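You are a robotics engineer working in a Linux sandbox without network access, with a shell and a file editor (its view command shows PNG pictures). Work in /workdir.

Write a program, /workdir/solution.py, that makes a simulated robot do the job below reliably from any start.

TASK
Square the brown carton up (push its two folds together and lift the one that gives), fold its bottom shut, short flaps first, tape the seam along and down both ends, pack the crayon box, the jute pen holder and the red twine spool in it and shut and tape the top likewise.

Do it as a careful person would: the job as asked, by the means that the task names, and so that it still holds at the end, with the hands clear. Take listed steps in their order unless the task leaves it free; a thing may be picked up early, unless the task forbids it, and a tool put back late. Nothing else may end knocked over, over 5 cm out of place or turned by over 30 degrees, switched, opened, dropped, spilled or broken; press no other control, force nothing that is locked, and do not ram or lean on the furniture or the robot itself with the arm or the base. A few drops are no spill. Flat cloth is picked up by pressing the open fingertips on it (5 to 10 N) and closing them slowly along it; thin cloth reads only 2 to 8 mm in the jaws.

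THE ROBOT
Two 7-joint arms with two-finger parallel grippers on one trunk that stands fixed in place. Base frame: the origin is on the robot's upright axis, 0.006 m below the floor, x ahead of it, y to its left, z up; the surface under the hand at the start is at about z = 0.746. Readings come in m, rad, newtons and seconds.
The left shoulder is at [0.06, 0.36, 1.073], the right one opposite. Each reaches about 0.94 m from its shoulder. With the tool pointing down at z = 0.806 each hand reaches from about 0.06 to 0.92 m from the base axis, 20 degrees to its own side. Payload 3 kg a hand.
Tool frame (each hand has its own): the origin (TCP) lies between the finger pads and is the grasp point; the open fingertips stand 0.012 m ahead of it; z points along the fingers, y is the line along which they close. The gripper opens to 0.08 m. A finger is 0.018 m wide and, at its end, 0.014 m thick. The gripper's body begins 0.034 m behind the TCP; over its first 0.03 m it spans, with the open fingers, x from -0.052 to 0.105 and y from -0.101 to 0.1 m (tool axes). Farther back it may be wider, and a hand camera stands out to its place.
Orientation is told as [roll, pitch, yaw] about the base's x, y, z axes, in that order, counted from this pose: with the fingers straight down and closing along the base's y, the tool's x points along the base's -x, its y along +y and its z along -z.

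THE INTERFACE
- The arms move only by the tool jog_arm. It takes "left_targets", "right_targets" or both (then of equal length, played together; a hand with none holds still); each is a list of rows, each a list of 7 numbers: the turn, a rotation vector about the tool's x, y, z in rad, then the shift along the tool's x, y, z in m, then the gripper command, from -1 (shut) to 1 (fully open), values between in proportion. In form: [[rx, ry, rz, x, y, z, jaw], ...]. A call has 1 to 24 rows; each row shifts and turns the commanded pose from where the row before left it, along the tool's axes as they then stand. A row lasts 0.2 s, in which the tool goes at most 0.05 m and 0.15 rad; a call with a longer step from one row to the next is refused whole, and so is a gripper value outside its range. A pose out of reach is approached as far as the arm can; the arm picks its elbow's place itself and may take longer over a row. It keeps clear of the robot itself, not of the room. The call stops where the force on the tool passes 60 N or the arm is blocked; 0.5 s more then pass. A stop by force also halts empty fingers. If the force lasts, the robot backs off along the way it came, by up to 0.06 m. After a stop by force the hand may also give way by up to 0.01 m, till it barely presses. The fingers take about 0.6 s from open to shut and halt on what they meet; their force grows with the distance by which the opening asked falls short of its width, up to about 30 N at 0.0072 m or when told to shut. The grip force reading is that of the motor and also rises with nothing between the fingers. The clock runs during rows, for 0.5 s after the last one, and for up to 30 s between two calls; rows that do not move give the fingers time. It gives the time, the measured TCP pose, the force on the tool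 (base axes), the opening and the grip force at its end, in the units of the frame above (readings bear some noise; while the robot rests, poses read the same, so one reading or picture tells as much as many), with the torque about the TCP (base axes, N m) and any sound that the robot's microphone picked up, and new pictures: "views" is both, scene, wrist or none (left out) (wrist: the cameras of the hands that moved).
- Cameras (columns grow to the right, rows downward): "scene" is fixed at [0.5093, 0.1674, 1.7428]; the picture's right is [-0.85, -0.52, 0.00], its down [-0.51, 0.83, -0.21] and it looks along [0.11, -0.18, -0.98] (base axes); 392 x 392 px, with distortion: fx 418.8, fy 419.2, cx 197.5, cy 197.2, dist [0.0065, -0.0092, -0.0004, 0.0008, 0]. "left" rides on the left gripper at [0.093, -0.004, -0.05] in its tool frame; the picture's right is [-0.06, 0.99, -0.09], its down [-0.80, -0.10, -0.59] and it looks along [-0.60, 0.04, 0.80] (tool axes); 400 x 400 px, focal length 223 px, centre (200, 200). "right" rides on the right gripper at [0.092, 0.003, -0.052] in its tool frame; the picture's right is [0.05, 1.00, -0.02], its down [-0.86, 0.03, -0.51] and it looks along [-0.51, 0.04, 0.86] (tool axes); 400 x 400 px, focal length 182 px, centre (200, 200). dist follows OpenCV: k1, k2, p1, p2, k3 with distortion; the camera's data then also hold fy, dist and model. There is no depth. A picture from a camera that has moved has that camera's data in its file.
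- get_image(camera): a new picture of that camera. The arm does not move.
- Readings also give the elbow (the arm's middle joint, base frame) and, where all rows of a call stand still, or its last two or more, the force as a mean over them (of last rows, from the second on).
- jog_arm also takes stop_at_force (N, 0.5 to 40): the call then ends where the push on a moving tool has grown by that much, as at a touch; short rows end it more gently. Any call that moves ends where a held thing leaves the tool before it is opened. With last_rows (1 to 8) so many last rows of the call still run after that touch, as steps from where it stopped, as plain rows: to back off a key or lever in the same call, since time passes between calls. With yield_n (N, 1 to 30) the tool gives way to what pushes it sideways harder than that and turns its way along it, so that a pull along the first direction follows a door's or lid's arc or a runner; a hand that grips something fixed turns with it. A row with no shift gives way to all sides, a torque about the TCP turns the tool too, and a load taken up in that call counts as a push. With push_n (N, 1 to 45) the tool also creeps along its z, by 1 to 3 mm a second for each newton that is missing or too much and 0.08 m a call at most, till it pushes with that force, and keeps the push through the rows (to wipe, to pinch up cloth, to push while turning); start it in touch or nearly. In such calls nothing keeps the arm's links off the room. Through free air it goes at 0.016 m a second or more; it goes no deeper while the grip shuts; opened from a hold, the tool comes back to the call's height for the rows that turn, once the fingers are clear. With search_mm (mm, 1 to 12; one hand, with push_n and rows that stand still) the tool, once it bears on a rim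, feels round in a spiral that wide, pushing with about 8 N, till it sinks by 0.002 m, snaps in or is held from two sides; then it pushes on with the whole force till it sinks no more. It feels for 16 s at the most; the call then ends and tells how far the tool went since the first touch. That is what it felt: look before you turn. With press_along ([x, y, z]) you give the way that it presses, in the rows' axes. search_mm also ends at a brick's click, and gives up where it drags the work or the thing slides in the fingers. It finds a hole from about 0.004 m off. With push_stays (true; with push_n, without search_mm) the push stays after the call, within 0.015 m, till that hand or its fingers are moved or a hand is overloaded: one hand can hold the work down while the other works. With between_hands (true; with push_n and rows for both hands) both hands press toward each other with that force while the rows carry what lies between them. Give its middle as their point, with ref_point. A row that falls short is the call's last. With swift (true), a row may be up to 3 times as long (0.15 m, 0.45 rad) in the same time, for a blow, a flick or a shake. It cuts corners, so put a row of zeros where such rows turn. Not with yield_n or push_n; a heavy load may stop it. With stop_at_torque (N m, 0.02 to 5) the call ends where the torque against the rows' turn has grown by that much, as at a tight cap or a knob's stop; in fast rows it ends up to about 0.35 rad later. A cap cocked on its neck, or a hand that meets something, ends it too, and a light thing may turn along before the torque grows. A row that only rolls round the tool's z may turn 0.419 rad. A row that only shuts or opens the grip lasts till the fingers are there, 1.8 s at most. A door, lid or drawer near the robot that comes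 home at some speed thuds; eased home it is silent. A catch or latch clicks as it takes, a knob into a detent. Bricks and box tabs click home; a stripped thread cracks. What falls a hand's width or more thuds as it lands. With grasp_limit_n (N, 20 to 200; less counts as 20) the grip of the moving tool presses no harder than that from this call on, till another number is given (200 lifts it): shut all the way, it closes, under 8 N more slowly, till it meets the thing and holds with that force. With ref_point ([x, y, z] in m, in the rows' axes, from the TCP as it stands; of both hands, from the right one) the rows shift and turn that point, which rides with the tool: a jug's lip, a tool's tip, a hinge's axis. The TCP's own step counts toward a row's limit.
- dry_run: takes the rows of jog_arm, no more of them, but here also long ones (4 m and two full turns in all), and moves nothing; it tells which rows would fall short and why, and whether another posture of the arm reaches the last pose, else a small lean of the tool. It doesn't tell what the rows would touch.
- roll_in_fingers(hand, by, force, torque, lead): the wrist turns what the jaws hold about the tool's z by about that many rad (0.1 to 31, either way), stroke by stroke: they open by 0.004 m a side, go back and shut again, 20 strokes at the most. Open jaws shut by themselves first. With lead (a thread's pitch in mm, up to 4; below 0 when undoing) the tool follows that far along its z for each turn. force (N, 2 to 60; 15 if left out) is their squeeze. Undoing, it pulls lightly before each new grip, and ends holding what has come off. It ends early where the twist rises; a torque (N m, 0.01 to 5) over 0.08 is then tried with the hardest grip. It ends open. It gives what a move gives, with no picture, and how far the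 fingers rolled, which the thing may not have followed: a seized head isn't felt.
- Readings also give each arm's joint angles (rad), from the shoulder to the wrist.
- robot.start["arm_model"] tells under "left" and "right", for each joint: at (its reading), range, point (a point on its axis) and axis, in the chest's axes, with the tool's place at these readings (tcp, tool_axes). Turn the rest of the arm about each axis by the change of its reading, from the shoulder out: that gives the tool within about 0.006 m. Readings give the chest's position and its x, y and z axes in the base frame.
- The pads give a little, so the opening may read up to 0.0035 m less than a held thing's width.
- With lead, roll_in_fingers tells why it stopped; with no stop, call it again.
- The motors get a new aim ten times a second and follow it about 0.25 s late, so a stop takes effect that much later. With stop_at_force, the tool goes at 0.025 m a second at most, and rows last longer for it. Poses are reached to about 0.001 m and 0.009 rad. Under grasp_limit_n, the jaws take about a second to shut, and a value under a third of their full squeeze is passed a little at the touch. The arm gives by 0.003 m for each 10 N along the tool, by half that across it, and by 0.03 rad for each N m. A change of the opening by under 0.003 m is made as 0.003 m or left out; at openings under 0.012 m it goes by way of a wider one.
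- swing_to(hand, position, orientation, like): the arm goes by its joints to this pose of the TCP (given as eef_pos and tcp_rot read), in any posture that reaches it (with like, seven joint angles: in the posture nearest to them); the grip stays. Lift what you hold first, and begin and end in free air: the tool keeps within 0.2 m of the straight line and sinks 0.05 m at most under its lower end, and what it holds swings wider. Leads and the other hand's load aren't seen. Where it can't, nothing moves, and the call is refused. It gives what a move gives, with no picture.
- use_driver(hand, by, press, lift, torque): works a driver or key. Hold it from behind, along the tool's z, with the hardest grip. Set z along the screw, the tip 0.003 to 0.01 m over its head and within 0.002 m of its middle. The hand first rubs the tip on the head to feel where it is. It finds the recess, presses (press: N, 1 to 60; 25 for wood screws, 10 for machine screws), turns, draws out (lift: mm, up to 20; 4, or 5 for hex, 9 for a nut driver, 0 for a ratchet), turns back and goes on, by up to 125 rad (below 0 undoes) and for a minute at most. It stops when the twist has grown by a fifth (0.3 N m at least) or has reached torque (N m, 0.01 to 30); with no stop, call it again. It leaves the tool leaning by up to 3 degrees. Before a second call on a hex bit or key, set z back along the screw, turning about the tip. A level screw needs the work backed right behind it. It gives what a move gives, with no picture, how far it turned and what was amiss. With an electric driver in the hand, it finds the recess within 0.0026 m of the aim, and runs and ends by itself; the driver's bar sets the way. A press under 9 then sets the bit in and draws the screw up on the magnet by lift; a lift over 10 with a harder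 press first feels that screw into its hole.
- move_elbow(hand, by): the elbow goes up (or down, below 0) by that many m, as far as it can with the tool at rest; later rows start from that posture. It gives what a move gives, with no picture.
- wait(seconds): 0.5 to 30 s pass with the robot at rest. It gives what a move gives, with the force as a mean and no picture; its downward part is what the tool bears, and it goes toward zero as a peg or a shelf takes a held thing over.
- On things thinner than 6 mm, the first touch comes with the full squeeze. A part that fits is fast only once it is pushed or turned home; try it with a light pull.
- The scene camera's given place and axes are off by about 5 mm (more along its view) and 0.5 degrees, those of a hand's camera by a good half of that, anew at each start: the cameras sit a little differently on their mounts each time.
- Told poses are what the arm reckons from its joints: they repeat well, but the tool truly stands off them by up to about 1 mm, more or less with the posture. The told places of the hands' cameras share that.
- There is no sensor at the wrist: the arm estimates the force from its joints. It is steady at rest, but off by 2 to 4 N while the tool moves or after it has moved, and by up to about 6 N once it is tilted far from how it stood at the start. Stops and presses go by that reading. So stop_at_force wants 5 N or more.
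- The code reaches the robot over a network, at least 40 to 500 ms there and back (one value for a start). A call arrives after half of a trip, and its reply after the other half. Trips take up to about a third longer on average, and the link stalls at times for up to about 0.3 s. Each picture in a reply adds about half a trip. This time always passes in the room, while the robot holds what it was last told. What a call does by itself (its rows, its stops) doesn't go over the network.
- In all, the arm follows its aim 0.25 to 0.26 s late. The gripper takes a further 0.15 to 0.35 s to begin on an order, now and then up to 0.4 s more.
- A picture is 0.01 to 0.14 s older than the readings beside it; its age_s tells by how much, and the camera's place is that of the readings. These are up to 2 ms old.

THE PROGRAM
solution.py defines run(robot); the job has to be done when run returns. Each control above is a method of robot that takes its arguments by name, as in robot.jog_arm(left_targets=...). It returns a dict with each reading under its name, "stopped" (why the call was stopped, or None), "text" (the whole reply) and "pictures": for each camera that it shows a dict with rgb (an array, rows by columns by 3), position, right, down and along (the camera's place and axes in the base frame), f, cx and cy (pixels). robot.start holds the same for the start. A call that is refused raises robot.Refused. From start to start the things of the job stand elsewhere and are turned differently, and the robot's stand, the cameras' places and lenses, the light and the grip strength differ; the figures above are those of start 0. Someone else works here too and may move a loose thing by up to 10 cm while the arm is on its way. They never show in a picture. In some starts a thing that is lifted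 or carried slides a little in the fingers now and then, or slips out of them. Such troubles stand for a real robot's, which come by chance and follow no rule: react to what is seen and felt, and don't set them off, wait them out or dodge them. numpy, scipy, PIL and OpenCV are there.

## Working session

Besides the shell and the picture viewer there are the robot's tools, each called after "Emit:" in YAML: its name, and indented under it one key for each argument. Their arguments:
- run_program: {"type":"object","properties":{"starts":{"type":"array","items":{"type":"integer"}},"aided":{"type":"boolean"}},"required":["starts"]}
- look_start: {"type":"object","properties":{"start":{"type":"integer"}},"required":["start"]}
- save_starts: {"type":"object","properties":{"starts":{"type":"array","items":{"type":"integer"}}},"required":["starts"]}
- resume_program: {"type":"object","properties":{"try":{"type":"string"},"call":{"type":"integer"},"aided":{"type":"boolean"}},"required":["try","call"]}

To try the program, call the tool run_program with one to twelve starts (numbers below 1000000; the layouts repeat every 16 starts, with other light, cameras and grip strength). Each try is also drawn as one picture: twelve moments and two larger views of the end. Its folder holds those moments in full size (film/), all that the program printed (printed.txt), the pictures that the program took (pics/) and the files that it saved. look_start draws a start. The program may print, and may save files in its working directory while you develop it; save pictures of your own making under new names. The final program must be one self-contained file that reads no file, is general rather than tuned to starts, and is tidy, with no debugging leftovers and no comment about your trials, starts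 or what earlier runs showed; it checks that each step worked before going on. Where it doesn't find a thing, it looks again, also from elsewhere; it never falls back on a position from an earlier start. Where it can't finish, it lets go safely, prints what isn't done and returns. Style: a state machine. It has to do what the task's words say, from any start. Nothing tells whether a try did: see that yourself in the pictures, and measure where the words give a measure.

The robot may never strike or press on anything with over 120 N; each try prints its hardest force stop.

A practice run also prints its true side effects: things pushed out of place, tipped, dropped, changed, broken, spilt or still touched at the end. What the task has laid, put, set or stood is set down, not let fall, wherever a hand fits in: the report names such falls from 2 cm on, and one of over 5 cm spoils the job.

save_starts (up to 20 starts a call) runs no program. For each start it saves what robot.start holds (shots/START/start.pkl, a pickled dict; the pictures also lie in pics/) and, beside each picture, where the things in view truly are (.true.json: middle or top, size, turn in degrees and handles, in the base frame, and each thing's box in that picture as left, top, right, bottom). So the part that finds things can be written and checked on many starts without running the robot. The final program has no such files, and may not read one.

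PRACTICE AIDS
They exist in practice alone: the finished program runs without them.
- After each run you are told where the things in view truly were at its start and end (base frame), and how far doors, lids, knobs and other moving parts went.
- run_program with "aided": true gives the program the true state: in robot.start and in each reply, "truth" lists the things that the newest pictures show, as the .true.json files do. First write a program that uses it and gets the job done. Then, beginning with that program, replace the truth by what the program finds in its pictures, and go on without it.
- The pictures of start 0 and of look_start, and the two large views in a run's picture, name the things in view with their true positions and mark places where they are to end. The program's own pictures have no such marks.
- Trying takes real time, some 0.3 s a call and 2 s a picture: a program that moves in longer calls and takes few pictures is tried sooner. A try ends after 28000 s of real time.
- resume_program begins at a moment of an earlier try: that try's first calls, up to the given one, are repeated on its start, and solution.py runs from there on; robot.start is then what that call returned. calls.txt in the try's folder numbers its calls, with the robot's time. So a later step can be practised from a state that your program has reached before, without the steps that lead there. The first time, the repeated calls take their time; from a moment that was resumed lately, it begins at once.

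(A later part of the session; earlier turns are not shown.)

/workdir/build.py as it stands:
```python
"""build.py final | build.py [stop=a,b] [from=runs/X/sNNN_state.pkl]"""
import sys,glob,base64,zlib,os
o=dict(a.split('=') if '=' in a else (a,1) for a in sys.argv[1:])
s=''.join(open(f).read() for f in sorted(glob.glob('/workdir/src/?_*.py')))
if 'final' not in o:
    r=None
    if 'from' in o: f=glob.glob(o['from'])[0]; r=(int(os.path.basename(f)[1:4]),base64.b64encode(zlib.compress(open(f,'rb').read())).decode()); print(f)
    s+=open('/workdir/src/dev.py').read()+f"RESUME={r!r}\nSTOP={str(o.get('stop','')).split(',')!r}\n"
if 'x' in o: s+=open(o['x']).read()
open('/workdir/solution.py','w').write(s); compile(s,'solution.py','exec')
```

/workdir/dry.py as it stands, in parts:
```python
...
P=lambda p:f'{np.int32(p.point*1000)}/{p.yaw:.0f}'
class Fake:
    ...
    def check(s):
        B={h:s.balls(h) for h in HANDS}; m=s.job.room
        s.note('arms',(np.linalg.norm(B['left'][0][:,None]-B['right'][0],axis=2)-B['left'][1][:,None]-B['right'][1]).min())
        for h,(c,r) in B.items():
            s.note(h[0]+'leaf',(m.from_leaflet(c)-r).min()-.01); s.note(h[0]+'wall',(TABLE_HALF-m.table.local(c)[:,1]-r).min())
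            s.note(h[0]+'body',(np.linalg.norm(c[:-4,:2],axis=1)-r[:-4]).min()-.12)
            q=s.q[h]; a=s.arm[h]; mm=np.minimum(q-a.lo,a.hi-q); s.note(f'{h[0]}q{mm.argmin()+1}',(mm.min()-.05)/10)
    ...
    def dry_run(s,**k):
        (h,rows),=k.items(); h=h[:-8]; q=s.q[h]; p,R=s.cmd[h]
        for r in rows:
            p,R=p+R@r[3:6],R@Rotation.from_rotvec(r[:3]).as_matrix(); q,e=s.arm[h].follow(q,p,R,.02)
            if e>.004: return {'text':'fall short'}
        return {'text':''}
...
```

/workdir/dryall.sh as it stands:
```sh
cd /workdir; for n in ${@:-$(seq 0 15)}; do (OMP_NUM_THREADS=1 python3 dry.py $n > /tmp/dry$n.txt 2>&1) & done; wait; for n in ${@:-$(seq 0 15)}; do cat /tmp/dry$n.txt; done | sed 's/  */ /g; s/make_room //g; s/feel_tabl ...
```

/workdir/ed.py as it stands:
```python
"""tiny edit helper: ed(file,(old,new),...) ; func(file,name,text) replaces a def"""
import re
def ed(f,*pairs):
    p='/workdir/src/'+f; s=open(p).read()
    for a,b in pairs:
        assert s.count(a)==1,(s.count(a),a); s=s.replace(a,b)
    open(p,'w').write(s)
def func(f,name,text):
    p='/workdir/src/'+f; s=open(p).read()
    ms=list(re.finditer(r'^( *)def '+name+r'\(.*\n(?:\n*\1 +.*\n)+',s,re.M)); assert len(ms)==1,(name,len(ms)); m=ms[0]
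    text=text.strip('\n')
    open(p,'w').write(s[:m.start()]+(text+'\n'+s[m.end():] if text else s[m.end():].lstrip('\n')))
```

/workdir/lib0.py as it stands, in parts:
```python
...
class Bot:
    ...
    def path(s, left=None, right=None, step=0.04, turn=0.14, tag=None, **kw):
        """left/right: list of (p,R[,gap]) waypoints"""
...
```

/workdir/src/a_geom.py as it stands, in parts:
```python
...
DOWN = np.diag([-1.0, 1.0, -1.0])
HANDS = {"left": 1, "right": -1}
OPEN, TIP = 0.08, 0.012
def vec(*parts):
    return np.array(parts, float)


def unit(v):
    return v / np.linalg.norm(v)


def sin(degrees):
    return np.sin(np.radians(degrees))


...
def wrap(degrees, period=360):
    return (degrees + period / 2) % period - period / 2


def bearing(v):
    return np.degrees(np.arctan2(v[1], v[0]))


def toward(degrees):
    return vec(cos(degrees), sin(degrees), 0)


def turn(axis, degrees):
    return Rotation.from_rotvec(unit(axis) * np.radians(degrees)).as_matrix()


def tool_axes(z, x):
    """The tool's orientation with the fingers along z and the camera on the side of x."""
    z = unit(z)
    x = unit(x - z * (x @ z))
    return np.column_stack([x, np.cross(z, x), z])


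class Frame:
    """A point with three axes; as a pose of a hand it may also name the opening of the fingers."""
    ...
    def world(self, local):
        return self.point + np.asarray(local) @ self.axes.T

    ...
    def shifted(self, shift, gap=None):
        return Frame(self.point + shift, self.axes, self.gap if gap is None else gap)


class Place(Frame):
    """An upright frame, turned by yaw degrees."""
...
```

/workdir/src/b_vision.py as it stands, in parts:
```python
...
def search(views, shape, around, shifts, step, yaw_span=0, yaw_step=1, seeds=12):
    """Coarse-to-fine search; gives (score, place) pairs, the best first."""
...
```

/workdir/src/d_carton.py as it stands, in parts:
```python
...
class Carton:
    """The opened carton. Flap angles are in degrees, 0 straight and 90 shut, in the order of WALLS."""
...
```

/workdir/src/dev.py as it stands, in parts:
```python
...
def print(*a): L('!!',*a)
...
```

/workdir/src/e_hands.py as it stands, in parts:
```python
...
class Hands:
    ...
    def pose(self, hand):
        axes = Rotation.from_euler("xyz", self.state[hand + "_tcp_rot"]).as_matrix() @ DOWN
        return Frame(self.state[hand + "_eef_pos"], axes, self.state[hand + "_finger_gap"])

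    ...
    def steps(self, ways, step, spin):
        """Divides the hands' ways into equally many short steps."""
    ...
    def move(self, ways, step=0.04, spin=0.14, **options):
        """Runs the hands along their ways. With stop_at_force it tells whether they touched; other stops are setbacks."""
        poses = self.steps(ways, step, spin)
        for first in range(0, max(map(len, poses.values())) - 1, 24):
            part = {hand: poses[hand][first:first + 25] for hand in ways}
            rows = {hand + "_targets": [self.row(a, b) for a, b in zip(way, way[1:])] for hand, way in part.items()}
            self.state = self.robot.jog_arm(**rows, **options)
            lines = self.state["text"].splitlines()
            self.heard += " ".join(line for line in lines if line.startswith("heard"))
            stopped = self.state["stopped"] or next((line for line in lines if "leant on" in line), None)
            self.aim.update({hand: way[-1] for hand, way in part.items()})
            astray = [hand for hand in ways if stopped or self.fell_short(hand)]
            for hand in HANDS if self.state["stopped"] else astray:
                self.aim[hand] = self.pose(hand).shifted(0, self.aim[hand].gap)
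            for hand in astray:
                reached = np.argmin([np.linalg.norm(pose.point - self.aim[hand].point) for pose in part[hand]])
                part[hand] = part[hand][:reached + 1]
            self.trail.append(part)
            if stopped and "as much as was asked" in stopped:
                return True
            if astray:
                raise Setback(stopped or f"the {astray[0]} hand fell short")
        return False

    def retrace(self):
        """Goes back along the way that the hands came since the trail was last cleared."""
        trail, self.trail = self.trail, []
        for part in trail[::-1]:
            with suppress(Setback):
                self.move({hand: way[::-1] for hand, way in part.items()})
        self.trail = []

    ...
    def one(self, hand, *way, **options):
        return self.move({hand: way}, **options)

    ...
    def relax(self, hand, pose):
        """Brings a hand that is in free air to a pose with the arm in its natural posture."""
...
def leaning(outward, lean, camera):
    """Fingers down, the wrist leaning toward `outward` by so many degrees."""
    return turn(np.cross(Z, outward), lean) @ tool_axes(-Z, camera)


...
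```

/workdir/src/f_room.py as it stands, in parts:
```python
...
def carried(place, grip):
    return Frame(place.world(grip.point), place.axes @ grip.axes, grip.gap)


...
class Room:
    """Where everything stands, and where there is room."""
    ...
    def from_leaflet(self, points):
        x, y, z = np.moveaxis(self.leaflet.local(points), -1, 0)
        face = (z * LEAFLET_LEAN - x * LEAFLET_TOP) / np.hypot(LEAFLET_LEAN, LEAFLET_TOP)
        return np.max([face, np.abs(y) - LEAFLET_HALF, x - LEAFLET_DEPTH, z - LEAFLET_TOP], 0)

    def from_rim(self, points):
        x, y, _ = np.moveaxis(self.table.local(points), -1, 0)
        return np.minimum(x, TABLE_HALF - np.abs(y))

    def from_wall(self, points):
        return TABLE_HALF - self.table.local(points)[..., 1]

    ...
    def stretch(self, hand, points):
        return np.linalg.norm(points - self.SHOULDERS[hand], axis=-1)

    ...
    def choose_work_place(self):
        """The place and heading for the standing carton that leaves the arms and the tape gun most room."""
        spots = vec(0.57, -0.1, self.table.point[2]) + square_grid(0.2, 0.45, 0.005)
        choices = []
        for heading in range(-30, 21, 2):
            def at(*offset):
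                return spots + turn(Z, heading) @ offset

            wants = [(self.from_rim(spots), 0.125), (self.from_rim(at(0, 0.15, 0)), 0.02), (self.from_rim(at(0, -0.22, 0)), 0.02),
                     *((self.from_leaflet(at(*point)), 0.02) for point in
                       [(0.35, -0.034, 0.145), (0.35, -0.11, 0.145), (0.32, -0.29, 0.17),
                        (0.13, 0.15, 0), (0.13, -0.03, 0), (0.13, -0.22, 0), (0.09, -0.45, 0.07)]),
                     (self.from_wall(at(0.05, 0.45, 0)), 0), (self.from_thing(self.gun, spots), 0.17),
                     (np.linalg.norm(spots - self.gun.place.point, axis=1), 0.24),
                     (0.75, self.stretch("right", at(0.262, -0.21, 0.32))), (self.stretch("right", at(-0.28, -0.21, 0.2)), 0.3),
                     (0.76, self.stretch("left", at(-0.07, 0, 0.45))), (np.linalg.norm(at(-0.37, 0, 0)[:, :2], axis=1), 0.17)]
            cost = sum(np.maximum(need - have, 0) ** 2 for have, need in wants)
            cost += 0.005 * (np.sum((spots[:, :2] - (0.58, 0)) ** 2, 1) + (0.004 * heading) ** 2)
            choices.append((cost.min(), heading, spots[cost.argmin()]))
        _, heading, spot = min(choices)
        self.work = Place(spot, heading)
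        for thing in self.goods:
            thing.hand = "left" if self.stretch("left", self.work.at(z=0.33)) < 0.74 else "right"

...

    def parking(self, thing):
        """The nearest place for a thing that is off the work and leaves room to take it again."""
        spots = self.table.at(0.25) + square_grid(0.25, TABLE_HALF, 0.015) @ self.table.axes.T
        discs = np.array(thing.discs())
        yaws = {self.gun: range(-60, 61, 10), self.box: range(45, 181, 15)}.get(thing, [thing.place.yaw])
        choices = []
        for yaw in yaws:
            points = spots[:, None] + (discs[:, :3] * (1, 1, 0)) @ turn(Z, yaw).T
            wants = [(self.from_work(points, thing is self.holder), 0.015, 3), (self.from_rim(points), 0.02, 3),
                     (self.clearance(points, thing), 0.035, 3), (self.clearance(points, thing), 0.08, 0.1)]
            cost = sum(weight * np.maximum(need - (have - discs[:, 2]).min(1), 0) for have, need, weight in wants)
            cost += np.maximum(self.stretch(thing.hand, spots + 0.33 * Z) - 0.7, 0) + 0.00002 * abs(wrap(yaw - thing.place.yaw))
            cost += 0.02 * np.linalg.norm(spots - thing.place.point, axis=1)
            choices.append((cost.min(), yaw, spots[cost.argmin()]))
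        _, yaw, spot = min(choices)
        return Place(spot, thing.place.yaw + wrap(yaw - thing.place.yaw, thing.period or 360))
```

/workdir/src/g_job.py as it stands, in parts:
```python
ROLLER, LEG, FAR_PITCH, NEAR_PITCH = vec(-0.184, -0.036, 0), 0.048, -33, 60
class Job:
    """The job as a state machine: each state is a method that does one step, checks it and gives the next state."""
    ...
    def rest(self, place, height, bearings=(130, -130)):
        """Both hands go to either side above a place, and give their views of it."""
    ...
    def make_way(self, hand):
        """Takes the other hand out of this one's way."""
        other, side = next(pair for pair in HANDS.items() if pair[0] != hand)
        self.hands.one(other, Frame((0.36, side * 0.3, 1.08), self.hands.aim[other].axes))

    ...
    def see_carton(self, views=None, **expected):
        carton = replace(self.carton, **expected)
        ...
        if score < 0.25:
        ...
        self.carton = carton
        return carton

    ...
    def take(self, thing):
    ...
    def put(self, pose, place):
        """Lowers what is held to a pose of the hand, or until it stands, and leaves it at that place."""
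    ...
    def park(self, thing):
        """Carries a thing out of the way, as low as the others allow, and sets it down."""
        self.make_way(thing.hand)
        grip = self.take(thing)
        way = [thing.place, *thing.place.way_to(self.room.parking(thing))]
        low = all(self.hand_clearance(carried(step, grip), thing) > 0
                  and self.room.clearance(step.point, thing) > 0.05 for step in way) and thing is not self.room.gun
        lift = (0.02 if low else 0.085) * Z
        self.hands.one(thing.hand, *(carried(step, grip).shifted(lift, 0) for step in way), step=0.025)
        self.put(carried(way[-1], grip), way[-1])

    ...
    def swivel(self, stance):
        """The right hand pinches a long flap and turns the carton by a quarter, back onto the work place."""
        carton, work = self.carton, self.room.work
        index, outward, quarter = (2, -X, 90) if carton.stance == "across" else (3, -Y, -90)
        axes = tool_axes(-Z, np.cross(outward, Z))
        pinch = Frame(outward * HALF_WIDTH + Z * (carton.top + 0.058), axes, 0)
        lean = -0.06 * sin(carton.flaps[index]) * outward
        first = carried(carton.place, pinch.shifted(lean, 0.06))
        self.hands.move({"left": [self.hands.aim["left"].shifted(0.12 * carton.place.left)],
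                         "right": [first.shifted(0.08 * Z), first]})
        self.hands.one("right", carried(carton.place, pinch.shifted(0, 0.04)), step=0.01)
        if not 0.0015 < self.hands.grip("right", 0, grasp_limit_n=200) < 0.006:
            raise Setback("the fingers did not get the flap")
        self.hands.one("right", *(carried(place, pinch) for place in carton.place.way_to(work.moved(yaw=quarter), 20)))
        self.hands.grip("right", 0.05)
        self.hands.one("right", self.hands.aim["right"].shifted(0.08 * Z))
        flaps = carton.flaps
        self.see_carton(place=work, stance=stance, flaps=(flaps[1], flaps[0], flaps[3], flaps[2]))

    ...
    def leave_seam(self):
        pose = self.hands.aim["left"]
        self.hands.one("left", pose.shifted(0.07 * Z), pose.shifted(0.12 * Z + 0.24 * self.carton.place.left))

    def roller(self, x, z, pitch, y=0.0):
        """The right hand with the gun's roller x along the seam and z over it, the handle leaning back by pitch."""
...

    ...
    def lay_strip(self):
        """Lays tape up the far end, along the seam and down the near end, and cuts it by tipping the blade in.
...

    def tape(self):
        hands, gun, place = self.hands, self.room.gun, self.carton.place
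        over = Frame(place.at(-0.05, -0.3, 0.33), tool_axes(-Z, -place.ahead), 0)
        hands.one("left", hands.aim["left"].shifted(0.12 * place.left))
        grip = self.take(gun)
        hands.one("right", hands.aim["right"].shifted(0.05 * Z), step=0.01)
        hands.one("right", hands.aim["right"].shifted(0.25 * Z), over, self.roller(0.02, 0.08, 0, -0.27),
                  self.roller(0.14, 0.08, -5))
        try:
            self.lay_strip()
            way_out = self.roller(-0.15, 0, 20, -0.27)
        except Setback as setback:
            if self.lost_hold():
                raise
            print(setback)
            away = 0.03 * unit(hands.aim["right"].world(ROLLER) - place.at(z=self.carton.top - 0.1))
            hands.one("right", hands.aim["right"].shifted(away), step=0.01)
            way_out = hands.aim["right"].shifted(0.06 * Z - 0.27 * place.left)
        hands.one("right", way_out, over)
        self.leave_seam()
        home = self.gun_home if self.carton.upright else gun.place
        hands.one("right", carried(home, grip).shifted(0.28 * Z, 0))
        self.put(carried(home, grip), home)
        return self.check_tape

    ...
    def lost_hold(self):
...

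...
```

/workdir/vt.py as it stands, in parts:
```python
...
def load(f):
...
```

```bash
cd /workdir && cat > /tmp/e.py <<'E'
import sys; sys.path.insert(0,'/workdir')
from ed import *
ed('e_hands.py',('''        poses = self.steps(ways, step, spin)
''','''        for hand, way in ways.items():
            self.unwind(hand, way[0])
        poses = self.steps(ways, step, spin)
'''),('''    def retrace(self):''','''    def unwind(self, hand, goal):
        """Before a long roll, turns the wrist to the middle of its range, so that it goes the right way round."""
        now = self.aim[hand]
        first, last = (wrap(bearing(pose.axes[:, 0]) - HANDS[hand] * 130) for pose in (now, goal))
        if max(now.axes[2, 2], goal.axes[2, 2]) < -0.6 and first * last < -1 and abs(first - last) > 160:
            self.one(hand, Frame(now.point, turn(Z, -first) @ now.axes))

    def retrace(self):'''))
ed('g_job.py',('''        index, outward, quarter = (2, -X, 90) if carton.stance == "across" else (3, -Y, -90)
''','''        outward, quarter = (X, -90) if carton.stance == "across" else (-Y, 90)
'''),('sin(carton.flaps[index])','sin(carton.flaps[3])'),
('''        flaps = carton.flaps
        self.see_carton(place=work, stance=stance, flaps=(flaps[1], flaps[0], flaps[3], flaps[2]))''','''        self.see_carton(place=work, stance=stance)'''),
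('(0.36, side * 0.3, 1.08)','(0.35, side * 0.27, 1.08)'),
('''        pose = self.hands.aim["left"]
        self.hands.one("left", pose.shifted(0.07 * Z), pose.shifted(0.12 * Z + 0.24 * self.carton.place.left))''',
'''        pose, aside = self.hands.aim["left"], self.carton.place.at(-0.07, 0.24, self.carton.top + 0.12)
        self.hands.one("left", pose.shifted(0.07 * Z), Frame(aside, pose.axes))'''),
('self.room.parking(thing))]','self.room.parking(thing, grip))]'))
func('g_job.py','tape','''
    def tape(self):
        hands, gun, place = self.hands, self.room.gun, self.carton.place
        way_in = [Frame(place.at(-0.05, -0.3, 0.33), tool_axes(-Z, -place.ahead), 0), self.roller(0.02, 0.08, 0, -0.27)]
        hands.one("left", hands.aim["left"].shifted(0.12 * place.left))
        grip = self.take(gun)
        hands.one("right", hands.aim["right"].shifted(0.05 * Z), step=0.01)
        hands.one("right", hands.aim["right"].shifted(0.25 * Z), *way_in, self.roller(0.14, 0.08, -5))
        try:
            self.lay_strip()
        except Setback as setback:
            if self.lost_hold():
                raise
            print(setback)
            away = 0.03 * unit(hands.aim["right"].world(ROLLER) - place.at(z=self.carton.top - 0.1))
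            hands.one("right", hands.aim["right"].shifted(away), step=0.01)
        self.leave_seam()
        home = self.gun_home if self.carton.upright else gun.place
        hands.one("right", hands.aim["right"].shifted(0.11 * Z), *way_in[::-1], carried(home, grip).shifted(0.28 * Z, 0))
        self.put(carried(home, grip), home)
        return self.check_tape
''')
ed('f_room.py',('def parking(self, thing):','def parking(self, thing, grip):'),
('''        yaws = {self.gun: range(-60, 61, 10), self.box: range(45, 181, 15)}.get(thing, [thing.place.yaw])
''','''        handy = HANDS[thing.hand] * np.arange(45, 181, 15) - bearing(grip.axes[:, 0])
        yaws = {self.gun: range(-60, 61, 10), self.box: handy}.get(thing, [thing.place.yaw])
'''),('''        return Place(spot, thing.place.yaw + wrap(yaw - thing.place.yaw, thing.period or 360))''','''        return Place(spot, yaw)'''))
E
python3 /tmp/e.py && sed -i 's/cut -c1-700/cut -c1-520/' dryall.sh && bash dryall.sh
```

```text
# 0 work [559 4 746]/-6; gun[ 544 -392 746]/-20; holder[491 271 746]/66; spool[616 355 746]/-64; box[746 272 746]/90;
# 1 work [549 15 750]/-8; gun[ 536 -363 750]/-30;
# 2 work [549 9 734]/-4; holder[470 270 734]/-5; spool[613 347 734]/-5; box[739 245 734]/-30;
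# 3 work [580 9 734]/-10; gun[ 724 -338 734]/-30;
# 4 work [585 0 726]/-12; holder[506 278 726]/2; box[759 345 726]/-90;
# 5 work [549 0 742]/-10; holder[472 274 742]/-3; box[742 275 742]/-60;
# 6 work [510 24 730]/-10; gun[ 503 -346 730]/-20; square lbody=-3@rest:4;
# 7 work [529 -10 734]/-16; gun[ 522 -377 734]/-0; box[678 346 734]/75; tape rq5=-5@lay_strip:17; tape rq5=-5@lay_strip:16;
# 8 work [ 559 -255 730]/0; holder[ 746 -240 730]/-39; spool[ 267 -644 730]/-39; box[ 760 -367 730]/-60; slide lwall=-1@stand_back:3; stand_up lwall=-59@rest:4; tape rq4=-5@lay_strip:16; tip_on_end lwall=-50@roll_over:14; set_upright lwall=-24@rest:4; tape rleaf=-15@lay_strip:7 rq4=-1@lay_strip:16;
# 9 work [475 15 741]/-18; gun[ 479 -482 741]/60; holder[457 287 741]/162; spool[583 351 741]/-13; box[710 250 741]/-135; tape rbody=-20@lay_strip:17 rIK=-81@lay_strip:16 rq5=-5@lay_strip:14; tape rbody=-5@lay_strip:17 rq4=-1@tape:17 rIK=-11@tape:17 rq5=-5@lay_strip:14;
# 10 work [554 15 738]/-16; gun[ 682 -299 738]/-10; tape rq5=-2@lay_strip:17; tape rq5=-1@lay_strip:16;
# 11 work [559 0 739]/-6; gun[ 702 -372 739]/50; holder[606 447 739]/32;
# 12 work [629 0 738]/-20; box[756 354 738]/60;
# 13 work [590 0 744]/-12; holder[567 343 744]/104; spool[701 330 744]/102;
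# 14 work [524 30 738]/-6; gun[ 572 -358 738]/10; square lbody=-7@rest:4;
# 15 work [590 0 726]/-12; gun[ 666 -359 726]/0; spool[553 272 726]/-1;
```

```bash
cd /workdir && cat > grid.py <<'E'
import sys; lay=sys.argv[1]; xs,ys,hs=map(eval,sys.argv[2:5]); sys.argv=['x']
from dry import *
def room(run):
    m=Room()
    for k,(p,y) in pickle.load(open('rooms.pkl','rb'))[int(run)].items():
        if k in('flat','table','leaflet'): setattr(m,k,Place(p,y))
        else: getattr(m,k).place=Place(p,y)
    return m
m=room(lay); print('table',P(m.table),'flat',P(m.flat),'leaf',P(m.leaflet),*[P(t.place) for t in m.loose])
out=[]
for h in hs:
  for x in xs:
    for y in ys:
        w=Place((x,y,m.table.point[2]),h)
        rim=m.from_rim(w.point)
        if rim<0.115: continue
        lf=min(m.from_leaflet(w.at(*p)) for p in [(0.35, -0.034, 0.145), (0.35, -0.11, 0.145), (0.32, -0.29, 0.17),(0.13, 0.15, 0), (0.13, -0.03, 0), (0.13, -0.22, 0), (0.09, -0.45, 0.07)])
        if lf<-0.01: continue
        R=Fake(); j=Job(R); j.room=m; R.job=j; m.work=w; m.gun.place=j.gun_home=Place(w.at(0,-.37),0)
        j.carton=Carton(w,'along',upright=True); j.rest(w,.34); R.worst={}
        try: j.tape()
        except Setback as e: continue
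        out.append((sum(min(v,0) for v,_ in R.worst.values()),x,y,h,f'rim {rim:.3f} lf {lf:.3f} rleaf {R.worst["rleaf"][0]:.3f}',[f'{k}={v*1000:.0f}@{w}' for k,(v,w) in R.worst.items() if v<0]))
for o in sorted(out,reverse=True)[:14]: print(round(o[0],3),*o[1:])
E
(python3 grid.py 9 "[.46,.49,.52,.55]" "[-.15,-.08,0,.07,.14]" "[-24,-16,-8,0,8]" > /tmp/g9.txt &  python3 grid.py 8 "[.52,.56,.6,.64,.68]" "[-.38,-.32,-.26]" "[-30,-20,-10,0]" > /tmp/g8.txt; wait); cat /tmp/g9.txt /tmp/g8.txt
```

```text
table [311 -60 741]/-5 flat [ 497 -125  741]/3 leaf [ 736 -116  741]/-5 [ 533 -466  741]/64 [486 124 741]/-13 [540 223 741]/162 [675 240 741]/-153
-0.013 0.46 0 8 rim 0.143 lf 0.003 rleaf -0.006 ['lq4=-2@leave_seam:2', 'rleaf=-6@lay_strip:7', 'rq4=-5@lay_strip:14']
-0.016 0.49 0.07 -8 rim 0.166 lf -0.002 rleaf -0.013 ['rleaf=-13@lay_strip:7', 'rq5=-3@lay_strip:16']
-0.018 0.46 0.14 8 rim 0.130 lf 0.014 rleaf 0.005 ['rbody=-18@lay_strip:17']
-0.019 0.49 0.07 -16 rim 0.166 lf 0.007 rleaf -0.002 ['rleaf=-2@lay_strip:7', 'rIK=-7@tape:17', 'rq5=-5@lay_strip:14', 'rq3=-5@tape:17']
-0.019 0.46 0.07 8 rim 0.136 lf 0.008 rleaf -0.001 ['lq4=-3@leave_seam:2', 'rleaf=-1@lay_strip:7', 'rbody=-14@lay_strip:17', 'rq4=-1@lay_strip:16']
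-0.021 0.49 0.14 8 rim 0.160 lf -0.010 rleaf -0.021 ['lwall=-0@leave_seam:2', 'rleaf=-21@lay_strip:7']
-0.023 0.46 0 0 rim 0.143 lf 0.009 rleaf -0.001 ['rleaf=-1@lay_strip:7', 'rbody=-16@lay_strip:17', 'rq4=-5@lay_strip:14']
-0.024 0.46 0.14 0 rim 0.130 lf 0.020 rleaf 0.009 ['lwall=-16@leave_seam:2', 'rbody=-9@lay_strip:17']
-0.027 0.49 -0.08 -24 rim 0.180 lf 0.011 rleaf 0.004 ['rq4=-5@approach:9', 'rIK=-17@tape:17', 'rq5=-5@lay_strip:14']
-0.028 0.49 0 -8 rim 0.173 lf -0.007 rleaf -0.019 ['rleaf=-19@lay_strip:7', 'rbody=-8@lay_strip:17', 'rq4=-1@lay_strip:16']
-0.033 0.46 0.07 0 rim 0.136 lf 0.015 rleaf 0.004 ['rbody=-33@lay_strip:17']
-0.035 0.49 0.14 0 rim 0.160 lf -0.006 rleaf -0.017 ['lwall=-18@leave_seam:2', 'rleaf=-17@lay_strip:7']
-0.042 0.49 0.14 -8 rim 0.160 lf 0.003 rleaf -0.008 ['lwall=-29@leave_seam:2', 'rleaf=-8@lay_strip:7', 'rq5=-5@lay_strip:16']
-0.043 0.49 0 -24 rim 0.173 lf 0.017 rleaf 0.010 ['rq4=-5@approach:9', 'rIK=-28@tape:17', 'rq5=-5@lay_strip:14', 'rq2=-5@lay_strip:16']Traceback (most recent call last):
  File "/workdir/grid.py", line 9, in <module>
    m=room(lay); print('table',P(m.table),'flat',P(m.flat),'leaf',P(m.leaflet),*[P(t.place) for t in m.loose])
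  File "/workdir/grid.py", line 5, in room
    for k,(p,y) in pickle.load(open('rooms.pkl','rb'))[int(run)].items():
                   ~~~~~~~~~~~~~~~~~~~~~~~~~~~~~~~~~~~^^^^^^^^^^
KeyError: 8
```

```bash
cd /workdir && cat > x.py <<'E'

def run(robot):
    j=Job(robot); h=j.hands; res={}
    h.one('left',Frame((0.4,0.45,1.15),DOWN))
    o=toward(-130); p=Frame(vec(.55,0,1.08)+0.2*o,leaning(o,5,o),OPEN); h.one('right',p); h.relax('right',p)
    for hd in (-20,-10,0,10):
        for x in (.44,.46,.48,.50,.53,.56,.59,.62,.65):
            row=[]
            for y in (-.33,-.26,-.14,-.07,0,.07,.14):
                c=''
                for up in (False,True):
                    w=Place((x,y,.738),hd); j.carton=Carton(w,'along',upright=up)
                    wi=[Frame(w.at(-0.05, -0.3, 0.33), tool_axes(-Z, -w.ahead), 0), j.roller(0.02, 0.08, 0, -0.27)]
                    way=wi+[j.roller(*s) for s in [(.14,.08,-5),(.132,-LEG,-33),(.122,0,-33),(.08,.007,0),(-.095,.007,10),(-.1,.007,32),(-.1,.007,55),(-.13,.015,60),(-.118,-LEG,60),(-.15,-LEG,36),(-.15,.06,36)]]+wi[::-1]
                    rows=[h.row(a,b) for a,b in zip((h.aim['right'],*way),way)]
                    t=robot.dry_run(right_targets=rows)['text']; res[hd,x,y,up]=t
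    pickle.dump(res,open('res.pkl','wb'))
E
python3 build.py x=x.py
```

```text
(no output)
```

Emit:
run_program:
  starts: [1]
  aided: true

```text
start 1: the program ran to its end; ended at 121 s after 507 calls; force stops 0; side effects: none; picture: runs/061_start1/film.png
truly, at the start (base frame, m): brown carton middle [0.614, 0.016, 0.749], turned -86.0 degrees; crayon box middle [0.757, 0.284, 0.76], turned -97.0 degrees; brown carton inside top [0.567, 0.013, 0.825], turned -86.0 degrees; jute pen holder middle [0.503, 0.285, 0.783], turned 88.0 degrees; red twine spool middle [0.667, 0.366, 0.768], turned -141.0 degrees; brown carton back bottom flap middle [0.534, -0.14, 0.758], turned to 0.0 degrees (shut 90.0, open 0.0); brown carton front bottom flap middle [0.523, 0.01, 0.749], turned to 0.0 degrees (shut 90.0, open 0.0); brown carton left bottom flap middle [0.524, 0.045, 0.755], turned to 0.0 degrees (shut 90.0, open 0.0); brown carton right bottom flap middle [0.54, -0.174, 0.751], turned to -0.0 degrees (shut 90.0, open 0.0); brown carton back wall middle [0.625, -0.133, 0.758], turned to 178.0 degrees (shut 90.0, open 0.0); brown carton left wall middle [0.611, 0.051, 0.755], turned to 2.0 degrees (shut 90.0, open 0.0); brown carton right wall middle [0.627, -0.168, 0.751], turned to 2.0 degrees (shut 90.0, open 0.0); brown carton back top flap middle [0.716, -0.127, 0.758], turned to 0.0 degrees (shut 90.0, open 0.0); brown carton front top flap middle [0.705, 0.023, 0.749], turned to 0.0 degrees (shut 90.0, open 0.0); brown carton left top flap middle [0.699, 0.058, 0.755], turned to 0.0 degrees (shut 90.0, open 0.0); brown carton right top flap middle [0.714, -0.162, 0.751], turned to -0.0 degrees (shut 90.0, open 0.0)
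truly, at the end (base frame, m): brown carton middle [0.614, 0.016, 0.749], turned -86.0 degrees; crayon box middle [0.757, 0.284, 0.76], turned -97.0 degrees; brown carton inside top [0.567, 0.013, 0.825], turned -86.0 degrees; jute pen holder middle [0.503, 0.285, 0.783], turned 88.0 degrees; red twine spool middle [0.667, 0.366, 0.768], turned -141.0 degrees; brown carton back bottom flap middle [0.534, -0.14, 0.758], turned to 0.0 degrees (shut 90.0, open 0.0); brown carton right bottom flap middle [0.54, -0.174, 0.751], turned to -0.0 degrees (shut 90.0, open 0.0); brown carton back wall middle [0.625, -0.133, 0.758], turned to 178.0 degrees (shut 90.0, open 0.0); brown carton front bottom flap middle [0.523, 0.01, 0.749], turned to 0.0 degrees (shut 90.0, open 0.0); brown carton right wall middle [0.627, -0.168, 0.751], turned to 2.0 degrees (shut 90.0, open 0.0); brown carton left bottom flap middle [0.524, 0.045, 0.755], turned to 0.0 degrees (shut 90.0, open 0.0); red tape gun middle [0.602, -0.341, 0.776], turned -38.0 degrees; brown carton left wall middle [0.611, 0.051, 0.755], turned to 2.0 degrees (shut 90.0, open 0.0); brown carton back top flap middle [0.716, -0.127, 0.758], turned to 0.0 degrees (shut 90.0, open 0.0); brown carton right top flap middle [0.714, -0.162, 0.751], turned to -0.0 degrees (shut 90.0, open 0.0)
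truly, parts that move: brown carton back bottom flap turns from 90 (shut) to 0 (open) degrees: 0 at the start, 0 to 0 on the way, 0 at the end; brown carton front bottom flap turns from 90 (shut) to 0 (open) degrees: 0 at the start, 0 to 0 on the way, 0 at the end; brown carton left bottom flap turns from 90 (shut) to 0 (open) degrees: 0 at the start, 0 to 0 on the way, 0 at the end; brown carton right bottom flap turns from 90 (shut) to 0 (open) degrees: -0 at the start, -0 to -0 on the way, -0 at the end; brown carton back wall turns from 90 (shut) to 0 (open) degrees: 178 at the start, 178 to 178 on the way, 178 at the end; brown carton left wall turns from 90 (shut) to 0 (open) degrees: 2 at the start, 2 to 2 on the way, 2 at the end; brown carton right wall turns from 90 (shut) to 0 (open) degrees: 2 at the start, 2 to 2 on the way, 2 at the end; brown carton back top flap turns from 90 (shut) to 0 (open) degrees: 0 at the start, 0 to 0 on the way, 0 at the end
```

```bash
cd /workdir && cat > /tmp/r.py <<'E'
import pickle,re,sys,collections
r=pickle.load(open(f'/workdir/runs/{sys.argv[1]}/res.pkl','rb'))
ts=[t for t in r.values() if 'fall short' in t]
if len(sys.argv)>2:
  for t in ts[::len(ts)//3]: print(t[:600],'\n')
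print(collections.Counter(re.sub(r'[-\d.]+','#',l)[:110] for t in ts for l in re.split(r'[\n;]',t)).most_common(12))
E
python3 /tmp/r.py 061_start1 v
```

```text
right hand would fall short: row 8, 9, 10, 11, 12, 13, 14 (row 8: joint 4 at its end (1 is at the shoulder); short by 0.071 m and 0.367 rad; another posture of the arm reaches the last pose) 

right hand would fall short: row 9, 10, 11, 12, 13 (row 9: joint 5 at its end (1 is at the shoulder); short by 0.019 m and 0.105 rad; another posture of the arm reaches the last pose) 

right hand would fall short: row 4, 5 (row 4: the arm is stretched; short by 0.071 m and 0.192 rad; another posture of the arm reaches the last pose) 

right hand would fall short: row 3, 4, 5, 6 (row 3: the arm is stretched; short by 0.127 m and 0.035 rad; another posture of the arm reaches the last pose) 

[(' short by # m and # rad', 334), (' another posture of the arm reaches the last pose)', 334), ('right hand would fall short: row #, # (row #: the arm is stretched', 37), ('right hand would fall short: row #, #, #, #, #, #, # (row #: joint # at its end (# is at the shoulder)', 32), ('right hand would fall short: row #, #, #, #, # (row #: joint # at its end (# is at the shoulder)', 29), ('right hand would fall short: row #, #, #, # (row #: the arm is stretched', 27), ('right hand would fall short: row # (row #: the arm is stretched', 23), ('right hand would fall short: row #, #, # (row #: the arm is stretched', 19), ('right hand would fall short: row #, #, #, #, #, # (row #: joint # at its end (# is at the shoulder)', 16), ('right hand would fall short: row #, # (row #: joint # at its end (# is at the shoulder)', 16), ("right hand would fall short: row #, #, #, #, #, #, # (row #: the arm would meet the robot's body", 14), ('right hand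 would fall short: row #, #, # (row #: joint # at its end (# is at the shoulder)', 13)]
```

```bash
cd /workdir && cat > /tmp/r.py <<'E'
import pickle,re,sys
r=pickle.load(open(f'/workdir/runs/{sys.argv[1]}/res.pkl','rb'))
def c(t):
    m=re.search(r'\(row (\d+): (.*?); short by ([\d.]+) m',t)
    if not m: return '.'
    w=m[2]; k='S' if 'stretch' in w else 'B' if 'body' in w else 'j'+w[6] if w.startswith('joint') else '?'
    return f'{m[1]}{k}'
K=[sorted({k[i] for k in r}) for i in range(4)]
for h in K[0]:
    print('h',h,K[2])
    for x in K[1]: print(x,*['/'.join(c(r[h,x,y,u]) for u in K[3]) for y in K[2]])
E
python3 /tmp/r.py 061_start1
```

```text
h -20 [-0.33, -0.26, -0.14, -0.07, 0, 0.07, 0.14]
0.44 8j4/8j4 7j4/7j4 8B/8B 9j4/13j4 9j5/13j5 8j5/8j5 8j5/7j5
0.46 8j4/8j4 7j4/7j4 9B/8B 9j4/13j4 9j5/13j5 8j5/8j5 8j5/8j1
0.48 8j4/8j4 8j4/8j4 9B/9B 10j4/14j2 9j5/13j5 9j5/9j5 8j5/8j1
0.5 8j4/8j4 8j4/8j4 9B/10B 10j5/14j2 9j5/13j5 9j5/10j5 8j5/8j1
0.53 9j4/9j4 8j4/8j4 10B/14j2 ./. 10j5/15j5 9j5/13j5 9j5/10j1
0.56 9j4/9j4 9j4/9j4 ./. ./. 14j5/. 9j5/. 9j5/10j5
0.59 10j4/10j4 9j4/10j4 ./. ./. ./. 10j5/. 9j5/10j5
0.62 10j4/. ./. ./. ./. ./. ./. 10j5/.
0.65 ./4S ./. ./. ./. ./. ./. 4S/4S
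h -10 [-0.33, -0.26, -0.14, -0.07, 0, 0.07, 0.14]
0.44 8B/8B 8j4/8j4 8j4/8j4 9B/9B 10j5/14j2 9j5/. 9j5/10j5
0.46 9B/9j4 8j4/8j4 9B/9B 9B/10B ./. 10j5/15j5 9j5/13j5
0.48 9B/9j4 8j4/8j4 9B/9B 10B/13B ./. 10j5/14j5 10j5/15j5
0.5 9B/9j4 8j4/8j4 9B/10B 14j5/14j2 ./. ./. 10j5/15j5
0.53 9j4/10j4 9j4/9j4 10B/14j2 ./. ./. ./. ./.
0.56 10j4/10j4 9j4/10j4 14j5/. ./. ./. ./. ./.
0.59 ./. 10j4/10j4 ./. ./. ./. ./. ./4S
0.62 4S/4S ./. ./. ./. ./. 4S/4S 4S/4S
0.65 4S/4S 4S/4S 4S/4S 4S/4S 4S/4S 4S/4S 4S/4S
h 0 [-0.33, -0.26, -0.14, -0.07, 0, 0.07, 0.14]
0.44 10B/9B 9B/9B 8j4/8j4 9B/9B 10B/14j2 ./. ./.
0.46 10B/10B 9B/9j4 8j4/8j4 9B/10B 14j5/. ./. ./.
0.48 10B/. 9B/9j4 8j4/9j4 10B/14j2 ./. ./. ./.
0.5 ./. 9B/9j4 9j4/9j4 10B/14j2 ./. ./. ./.
0.53 ./. 10B/10j4 9j4/9j4 ./. ./. ./. ./.
0.56 ./. ./. 10j4/10j4 ./. ./. ./4S 4S/4S
0.59 4S/4S ./4S ./. ./. 4S/4S 4S/4S 4S/4S
0.62 2S/2S 4S/4S 4S/4S 4S/4S 4S/4S 4S/4S 3S/3S
0.65 2S/2S 4S/4S 4S/4S 4S/4S 4S/4S 3S/3S 3S/3S
h 10 [-0.33, -0.26, -0.14, -0.07, 0, 0.07, 0.14]
0.44 ./. 10B/10B 9j4/9j4 9j4/9j4 10B/14j2 ./. ./.
0.46 ./. 10B/10B 9j4/9j4 9j4/9j4 10B/. ./. ./.
0.48 ./. ./. 9j4/10j4 9j4/9j4 10j4/10j4 ./. ./.
0.5 ./. ./. 9j4/10j4 9j4/10j4 10j4/. ./. 4S/4S
0.53 2S/. ./. 10j4/. 10j4/. ./. 4S/4S 4S/4S
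0.56 2S/2S ./4S ./. ./4S 4S/4S 4S/4S 4S/4S
0.59 2S/2S 2S/2S 4S/4S 4S/4S 4S/4S 4S/4S 3S/3S
0.62 2S/2S 2S/2S 4S/4S 4S/4S 3S/3S 3S/3S 3S/3S
0.65 2S/2S 2S/2S 2S/2S 3S/3S 3S/3S 3S/3S 3S/3S
```

```bash
cd /workdir
cat > /tmp/e.py <<'E'
import sys; sys.path.insert(0,'/workdir')
from ed import *
ed('f_room.py',('''(0.75, self.stretch("right", at(0.262, -0.21, 0.32))), (self.stretch("right", at(-0.28, -0.21, 0.2)), 0.3),
                     (0.76, self.stretch("left", at(-0.07, 0, 0.45))), (np.linalg.norm(at(-0.37, 0, 0)[:, :2], axis=1), 0.17)]''',
'''(0.765, self.stretch("right", at(0.262, -0.2, 0.32))), (self.stretch("right", at(-0.28, -0.18, 0.2)), 0.295),
                     (0.77, self.stretch("left", at(-0.07, 0, 0.45))), (spots[:, 0], 0.38 + 0.43 * spots[:, 1] - 0.012 * heading)]'''),
('self.from_wall(at(0.05, 0.45, 0))','self.from_wall(at(0.08, 0.46, 0))'))
E
python3 /tmp/e.py && sed -i 's/-r\[:-4\]).min()-.12)/-r[:-4]).min()-.07)/' dry.py && bash dryall.sh
```

```text
# 0 work [559 4 746]/-4; gun[ 544 -392 746]/-20; holder[476 272 746]/66; spool[616 355 746]/-64; box[746 272 746]/90;
# 1 work [544 -5 750]/-4; gun[ 565 -379 750]/-20; holder[493 433 750]/-2;
# 2 work [544 0 734]/-2; holder[689 355 734]/-5; spool[553 353 734]/-5; box[736 215 734]/-75;
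# 3 work [580 9 734]/-8; gun[ 738 -322 734]/-30;
# 4 work [585 -15 726]/-8; holder[521 249 726]/2;
# 5 work [539 -5 742]/-6; holder[471 259 742]/-3;
# 6 work [504 9 730]/-6; gun[ 442 -356 730]/-40;
# 7 work [510 -10 734]/-10; gun[ 524 -362 734]/-10; box[688 285 734]/90;
# 8 work [ 549 -265 730]/2; holder[ 734 -231 730]/-39; spool[ 723 -125 730]/-39; box[ 748 -357 730]/-90; slide lwall=-1@stand_back:3; stand_up lwall=-37@rest:4; tape rq4=-2@lay_strip:17; tip_on_end lwall=-51@roll_over:14; set_upright lwall=-12@roll_over:14; tape rleaf=-15@lay_strip:7;
# 9 work [459 44 741]/-4; gun[ 479 -482 741]/60; holder[615 363 741]/162; spool[652 104 741]/-13; square lwall=-1@rest:4 lq3=-4@rest:4; stand_up lwall=-179@roll_over:14 lq2=-5@roll_over:14; fold_short lwall=-167@fold_short:15; turn_along lwall=-163@swivel:8; fold_long lwall=-161@fold_long:6; tape lwall=-164@tape:3; check_tape lwall=-145@rest:4; tip_on_end lwall=-177@roll_over:14 lq2=-5@roll_over:14; set_upright lwall=-177@roll_over:14 lq2=-5@roll_over:14; spread lwall=-136@spread:5; pack lwall=-139@make_way:3; chec
# 10 work [554 9 738]/-14; gun[ 697 -298 738]/-10;
# 11 work [565 -5 739]/-4; gun[ 685 -343 739]/20; holder[606 447 739]/32;
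# 12 work [629 0 738]/-18; box[756 354 738]/60;
# 13 work [590 0 744]/-10; holder[550 329 744]/104; spool[686 331 744]/102;
# 14 work [519 15 738]/-2; gun[ 587 -357 738]/10; stand_up lwall=-82@roll_over:14 lq2=-5@roll_over:14;
# 15 work [590 0 726]/-10; gun[ 666 -359 726]/0; spool[538 272 726]/-1;
```

```bash
cd /workdir && for r in 049_start17 051_start18 051_start19 051_start21 051_start22 051_start23; do grep ' square:' runs/$r/log.txt | head -5 | sed -E 's/.*square:[0-9]+ \| l [^F]*F=([-0-9,]+)[^|]*\| r [^F]*F=([-0-9,]+).*/\1 \2 |/' | tr '\n' ' '; echo; done; grep -h fitted runs/05[01]_*/log.txt | awk '{print $5,$4}' | sort | awk '{a[$1]=a[$1]" "$2} END{for(k in a){n=split(a[k],b," "); print k,n,b[1],b[2],b[3],b[int(n/2)],b[n]}}'; cat src/c_shapes.py | sed -n 1,67p
```

```text
0,-1,2 1,-1,3 | -1,25,3 1,-26,3 | 2,6,0 1,-6,3 | -1,5,0 2,-7,2 | -1,5,-2 -2,-5,10 | 
0,-2,0 0,2,0 | -2,24,4 0,-23,3 | 0,4,2 0,-4,1 | 0,3,1 0,-4,2 | -1,2,-2 -1,-4,8 | 
0,0,0 0,1,0 | 1,26,2 -1,-21,3 | 1,5,-1 -1,-5,1 | 1,5,2 0,-2,1 | 1,7,-1 1,-3,7 | 
-1,0,2 -1,-1,0 | -4,25,4 -1,-24,3 | -3,5,-2 -1,-4,0 | 0,4,-1 -1,-6,1 | -1,2,-3 -2,-4,7 | 
1,0,2 -1,0,2 | -2,26,8 0,-24,4 | 0,6,2 -1,-6,1 | 0,7,2 -1,-5,1 | 0,6,-1 -1,-6,7 | 
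1,0,1 1,-1,0 | 3,25,2 -1,-23,2 | 0,6,0 1,-5,1 | 1,3,-1 -2,-4,0 | 1,4,-2 -1,-4,6 | 
on 4 0.37 0.38 0.38 0.38 0.39
along 54 0.32 0.33 0.34 0.47 0.54
lying 5 0.38 0.42 0.44 0.42 0.46
across 20 0.47 0.47 0.47 0.51 0.56
TABLE_HALF, TABLE_DEPTH = 0.615, 0.79
TABLE = edges([(0.6, -TABLE_HALF, 0), (0, -TABLE_HALF, 0), (0, TABLE_HALF, 0), (0.6, TABLE_HALF, 0)], 0.03)

LEAFLET_HALF, LEAFLET_LEAN, LEAFLET_DEPTH, LEAFLET_TOP = 0.21, 0.152, 0.193, 0.265
LEAFLET = np.vstack([
    edges([(0, -LEAFLET_HALF, 0.002), (0, LEAFLET_HALF, 0.002)], 0.02),
    edges([(0, LEAFLET_HALF, 0.002), (LEAFLET_LEAN, LEAFLET_HALF, LEAFLET_TOP),
           (LEAFLET_LEAN, -LEAFLET_HALF, LEAFLET_TOP), (0, -LEAFLET_HALF, 0.002)], 0.03),
    tinted(edges([(0.035, -0.19, 0.06), (0.035, 0.19, 0.06)], 0.03), busy=1)])

# The flat carton about its middle: the folds lie at either end of y, the slots between the flaps nearer the left one.
FLAT_HALF, FLAT_DEPTH = 0.185, 0.13
FLAT = np.vstack([
    edges([(-0.128, 0.186, 0.004), (-FLAT_DEPTH, 0.036, 0.009), (-FLAT_DEPTH, -0.184, 0.01),
           (FLAT_DEPTH, -0.184, 0.01), (FLAT_DEPTH, 0.036, 0.009), (0.128, 0.186, 0.004)], 0.02, closed=True),
    *(edges([(side * 0.06, 0.036, 0.009), (side * 0.12, 0.036, 0.009)], 0.012) for side in (-1, 1))])

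# The tape gun about the point where it is gripped, x toward the roller, the roll on the side of y.
GUN_HUB, GUN_ROLLER = vec(0.077, 0.026, 0.054), vec(0.184, -0.036, 0.054)
GUN = np.vstack([
    circle(GUN_HUB, 0.037, 18), circle(GUN_HUB, 0.053, 12), circle(GUN_ROLLER, 0.01, 4),
    edges([(0.02, 0.011, 0.036), (-0.109, 0.011, 0.036), (-0.109, -0.011, 0.036), (0.02, -0.011, 0.036)], 0.015),
    tinted(circle(GUN_HUB, 0.025, 8), red=1), tinted(edges([(-0.1, 0, 0.036), (0.015, 0, 0.036)], 0.012), red=1),
    tinted(edges([(-0.01, 0.04, 0.03), (-0.13, 0.04, 0.03), (-0.13, -0.04, 0.03), (0.02, -0.04, 0.03)], 0.04), red=-1)])


def spool_shape(radius=0.0245, height=0.043):
    top = vec(0, 0, height)
    return np.vstack([
        circle(top * 0.9, radius, 16), circle(top * 0.1, radius, 8), circle(top, 0.008, 12),
        tinted(circle(top, 0.017, 6), red=1), tinted(circle(top * 0.15, 0.016, 8), red=1),
        tinted(circle(top, 0.003, 6), red=-1), tinted(circle(top, 0.045, 8), red=-1)])


def holder_shape(radius=0.028, height=0.071):
    top = vec(0, 0, height)
    return np.vstack([
        circle(top, radius - 0.001, 12), circle(top, radius - 0.004, 16), circle(top * 0.03, radius, 8),
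        tinted(circle(top, 0.014, 8), red=1), tinted(circle(top, 0.003, 6), red=1),
        tinted(circle(top * 0.05, 0.02, 6), red=-1), tinted(circle(top, radius + 0.007, 8), red=-1)])


def box_shape(half_length=0.05, half_width=0.025, height=0.024):
    def outline(margin, z, spacing):
        return oblong(-half_length - margin, half_length + margin, -half_width - margin, half_width + margin, z, spacing)

    return np.vstack([outline(0, height, 0.008), outline(0, 0, 0.025),
                      tinted(outline(-0.015, height, 0.012), red=-0.5, busy=1),
                      tinted(outline(0.025, height / 2, 0.03), busy=-1)])


PADS = np.vstack([edges([(0.0082, side * 0.042, 0.0105), (0.0082, side * 0.0495, 0.0105), (0.0082, side * 0.0495, -0.004),
                         (-0.0105, side * 0.0495, -0.004), (-0.0105, side * 0.043, -0.004)], 0.0015) for side in (-1, 1)])


def mount_error(shots):
    """How far a hand's camera sits off its told place (tool axes), from (view, tool) pairs of the open fingertips."""
    view, tool = shots[0]
    sight = tool_axes(tool.local(view.origin), Y)
    best = np.zeros(3)
    for step, count, blur in ((0.001, 9, 1), (0.0002, 5, 0)):
        line = np.arange(-count, count + 1) * step
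        shifts = best + np.stack(np.meshgrid(line, line, 2 * line), -1).reshape(-1, 3) @ sight.T
        best = shifts[sum(match([view], PADS, tool, blur, shifts @ tool.axes.T) for view, tool in shots).argmax()]
    return -best
```

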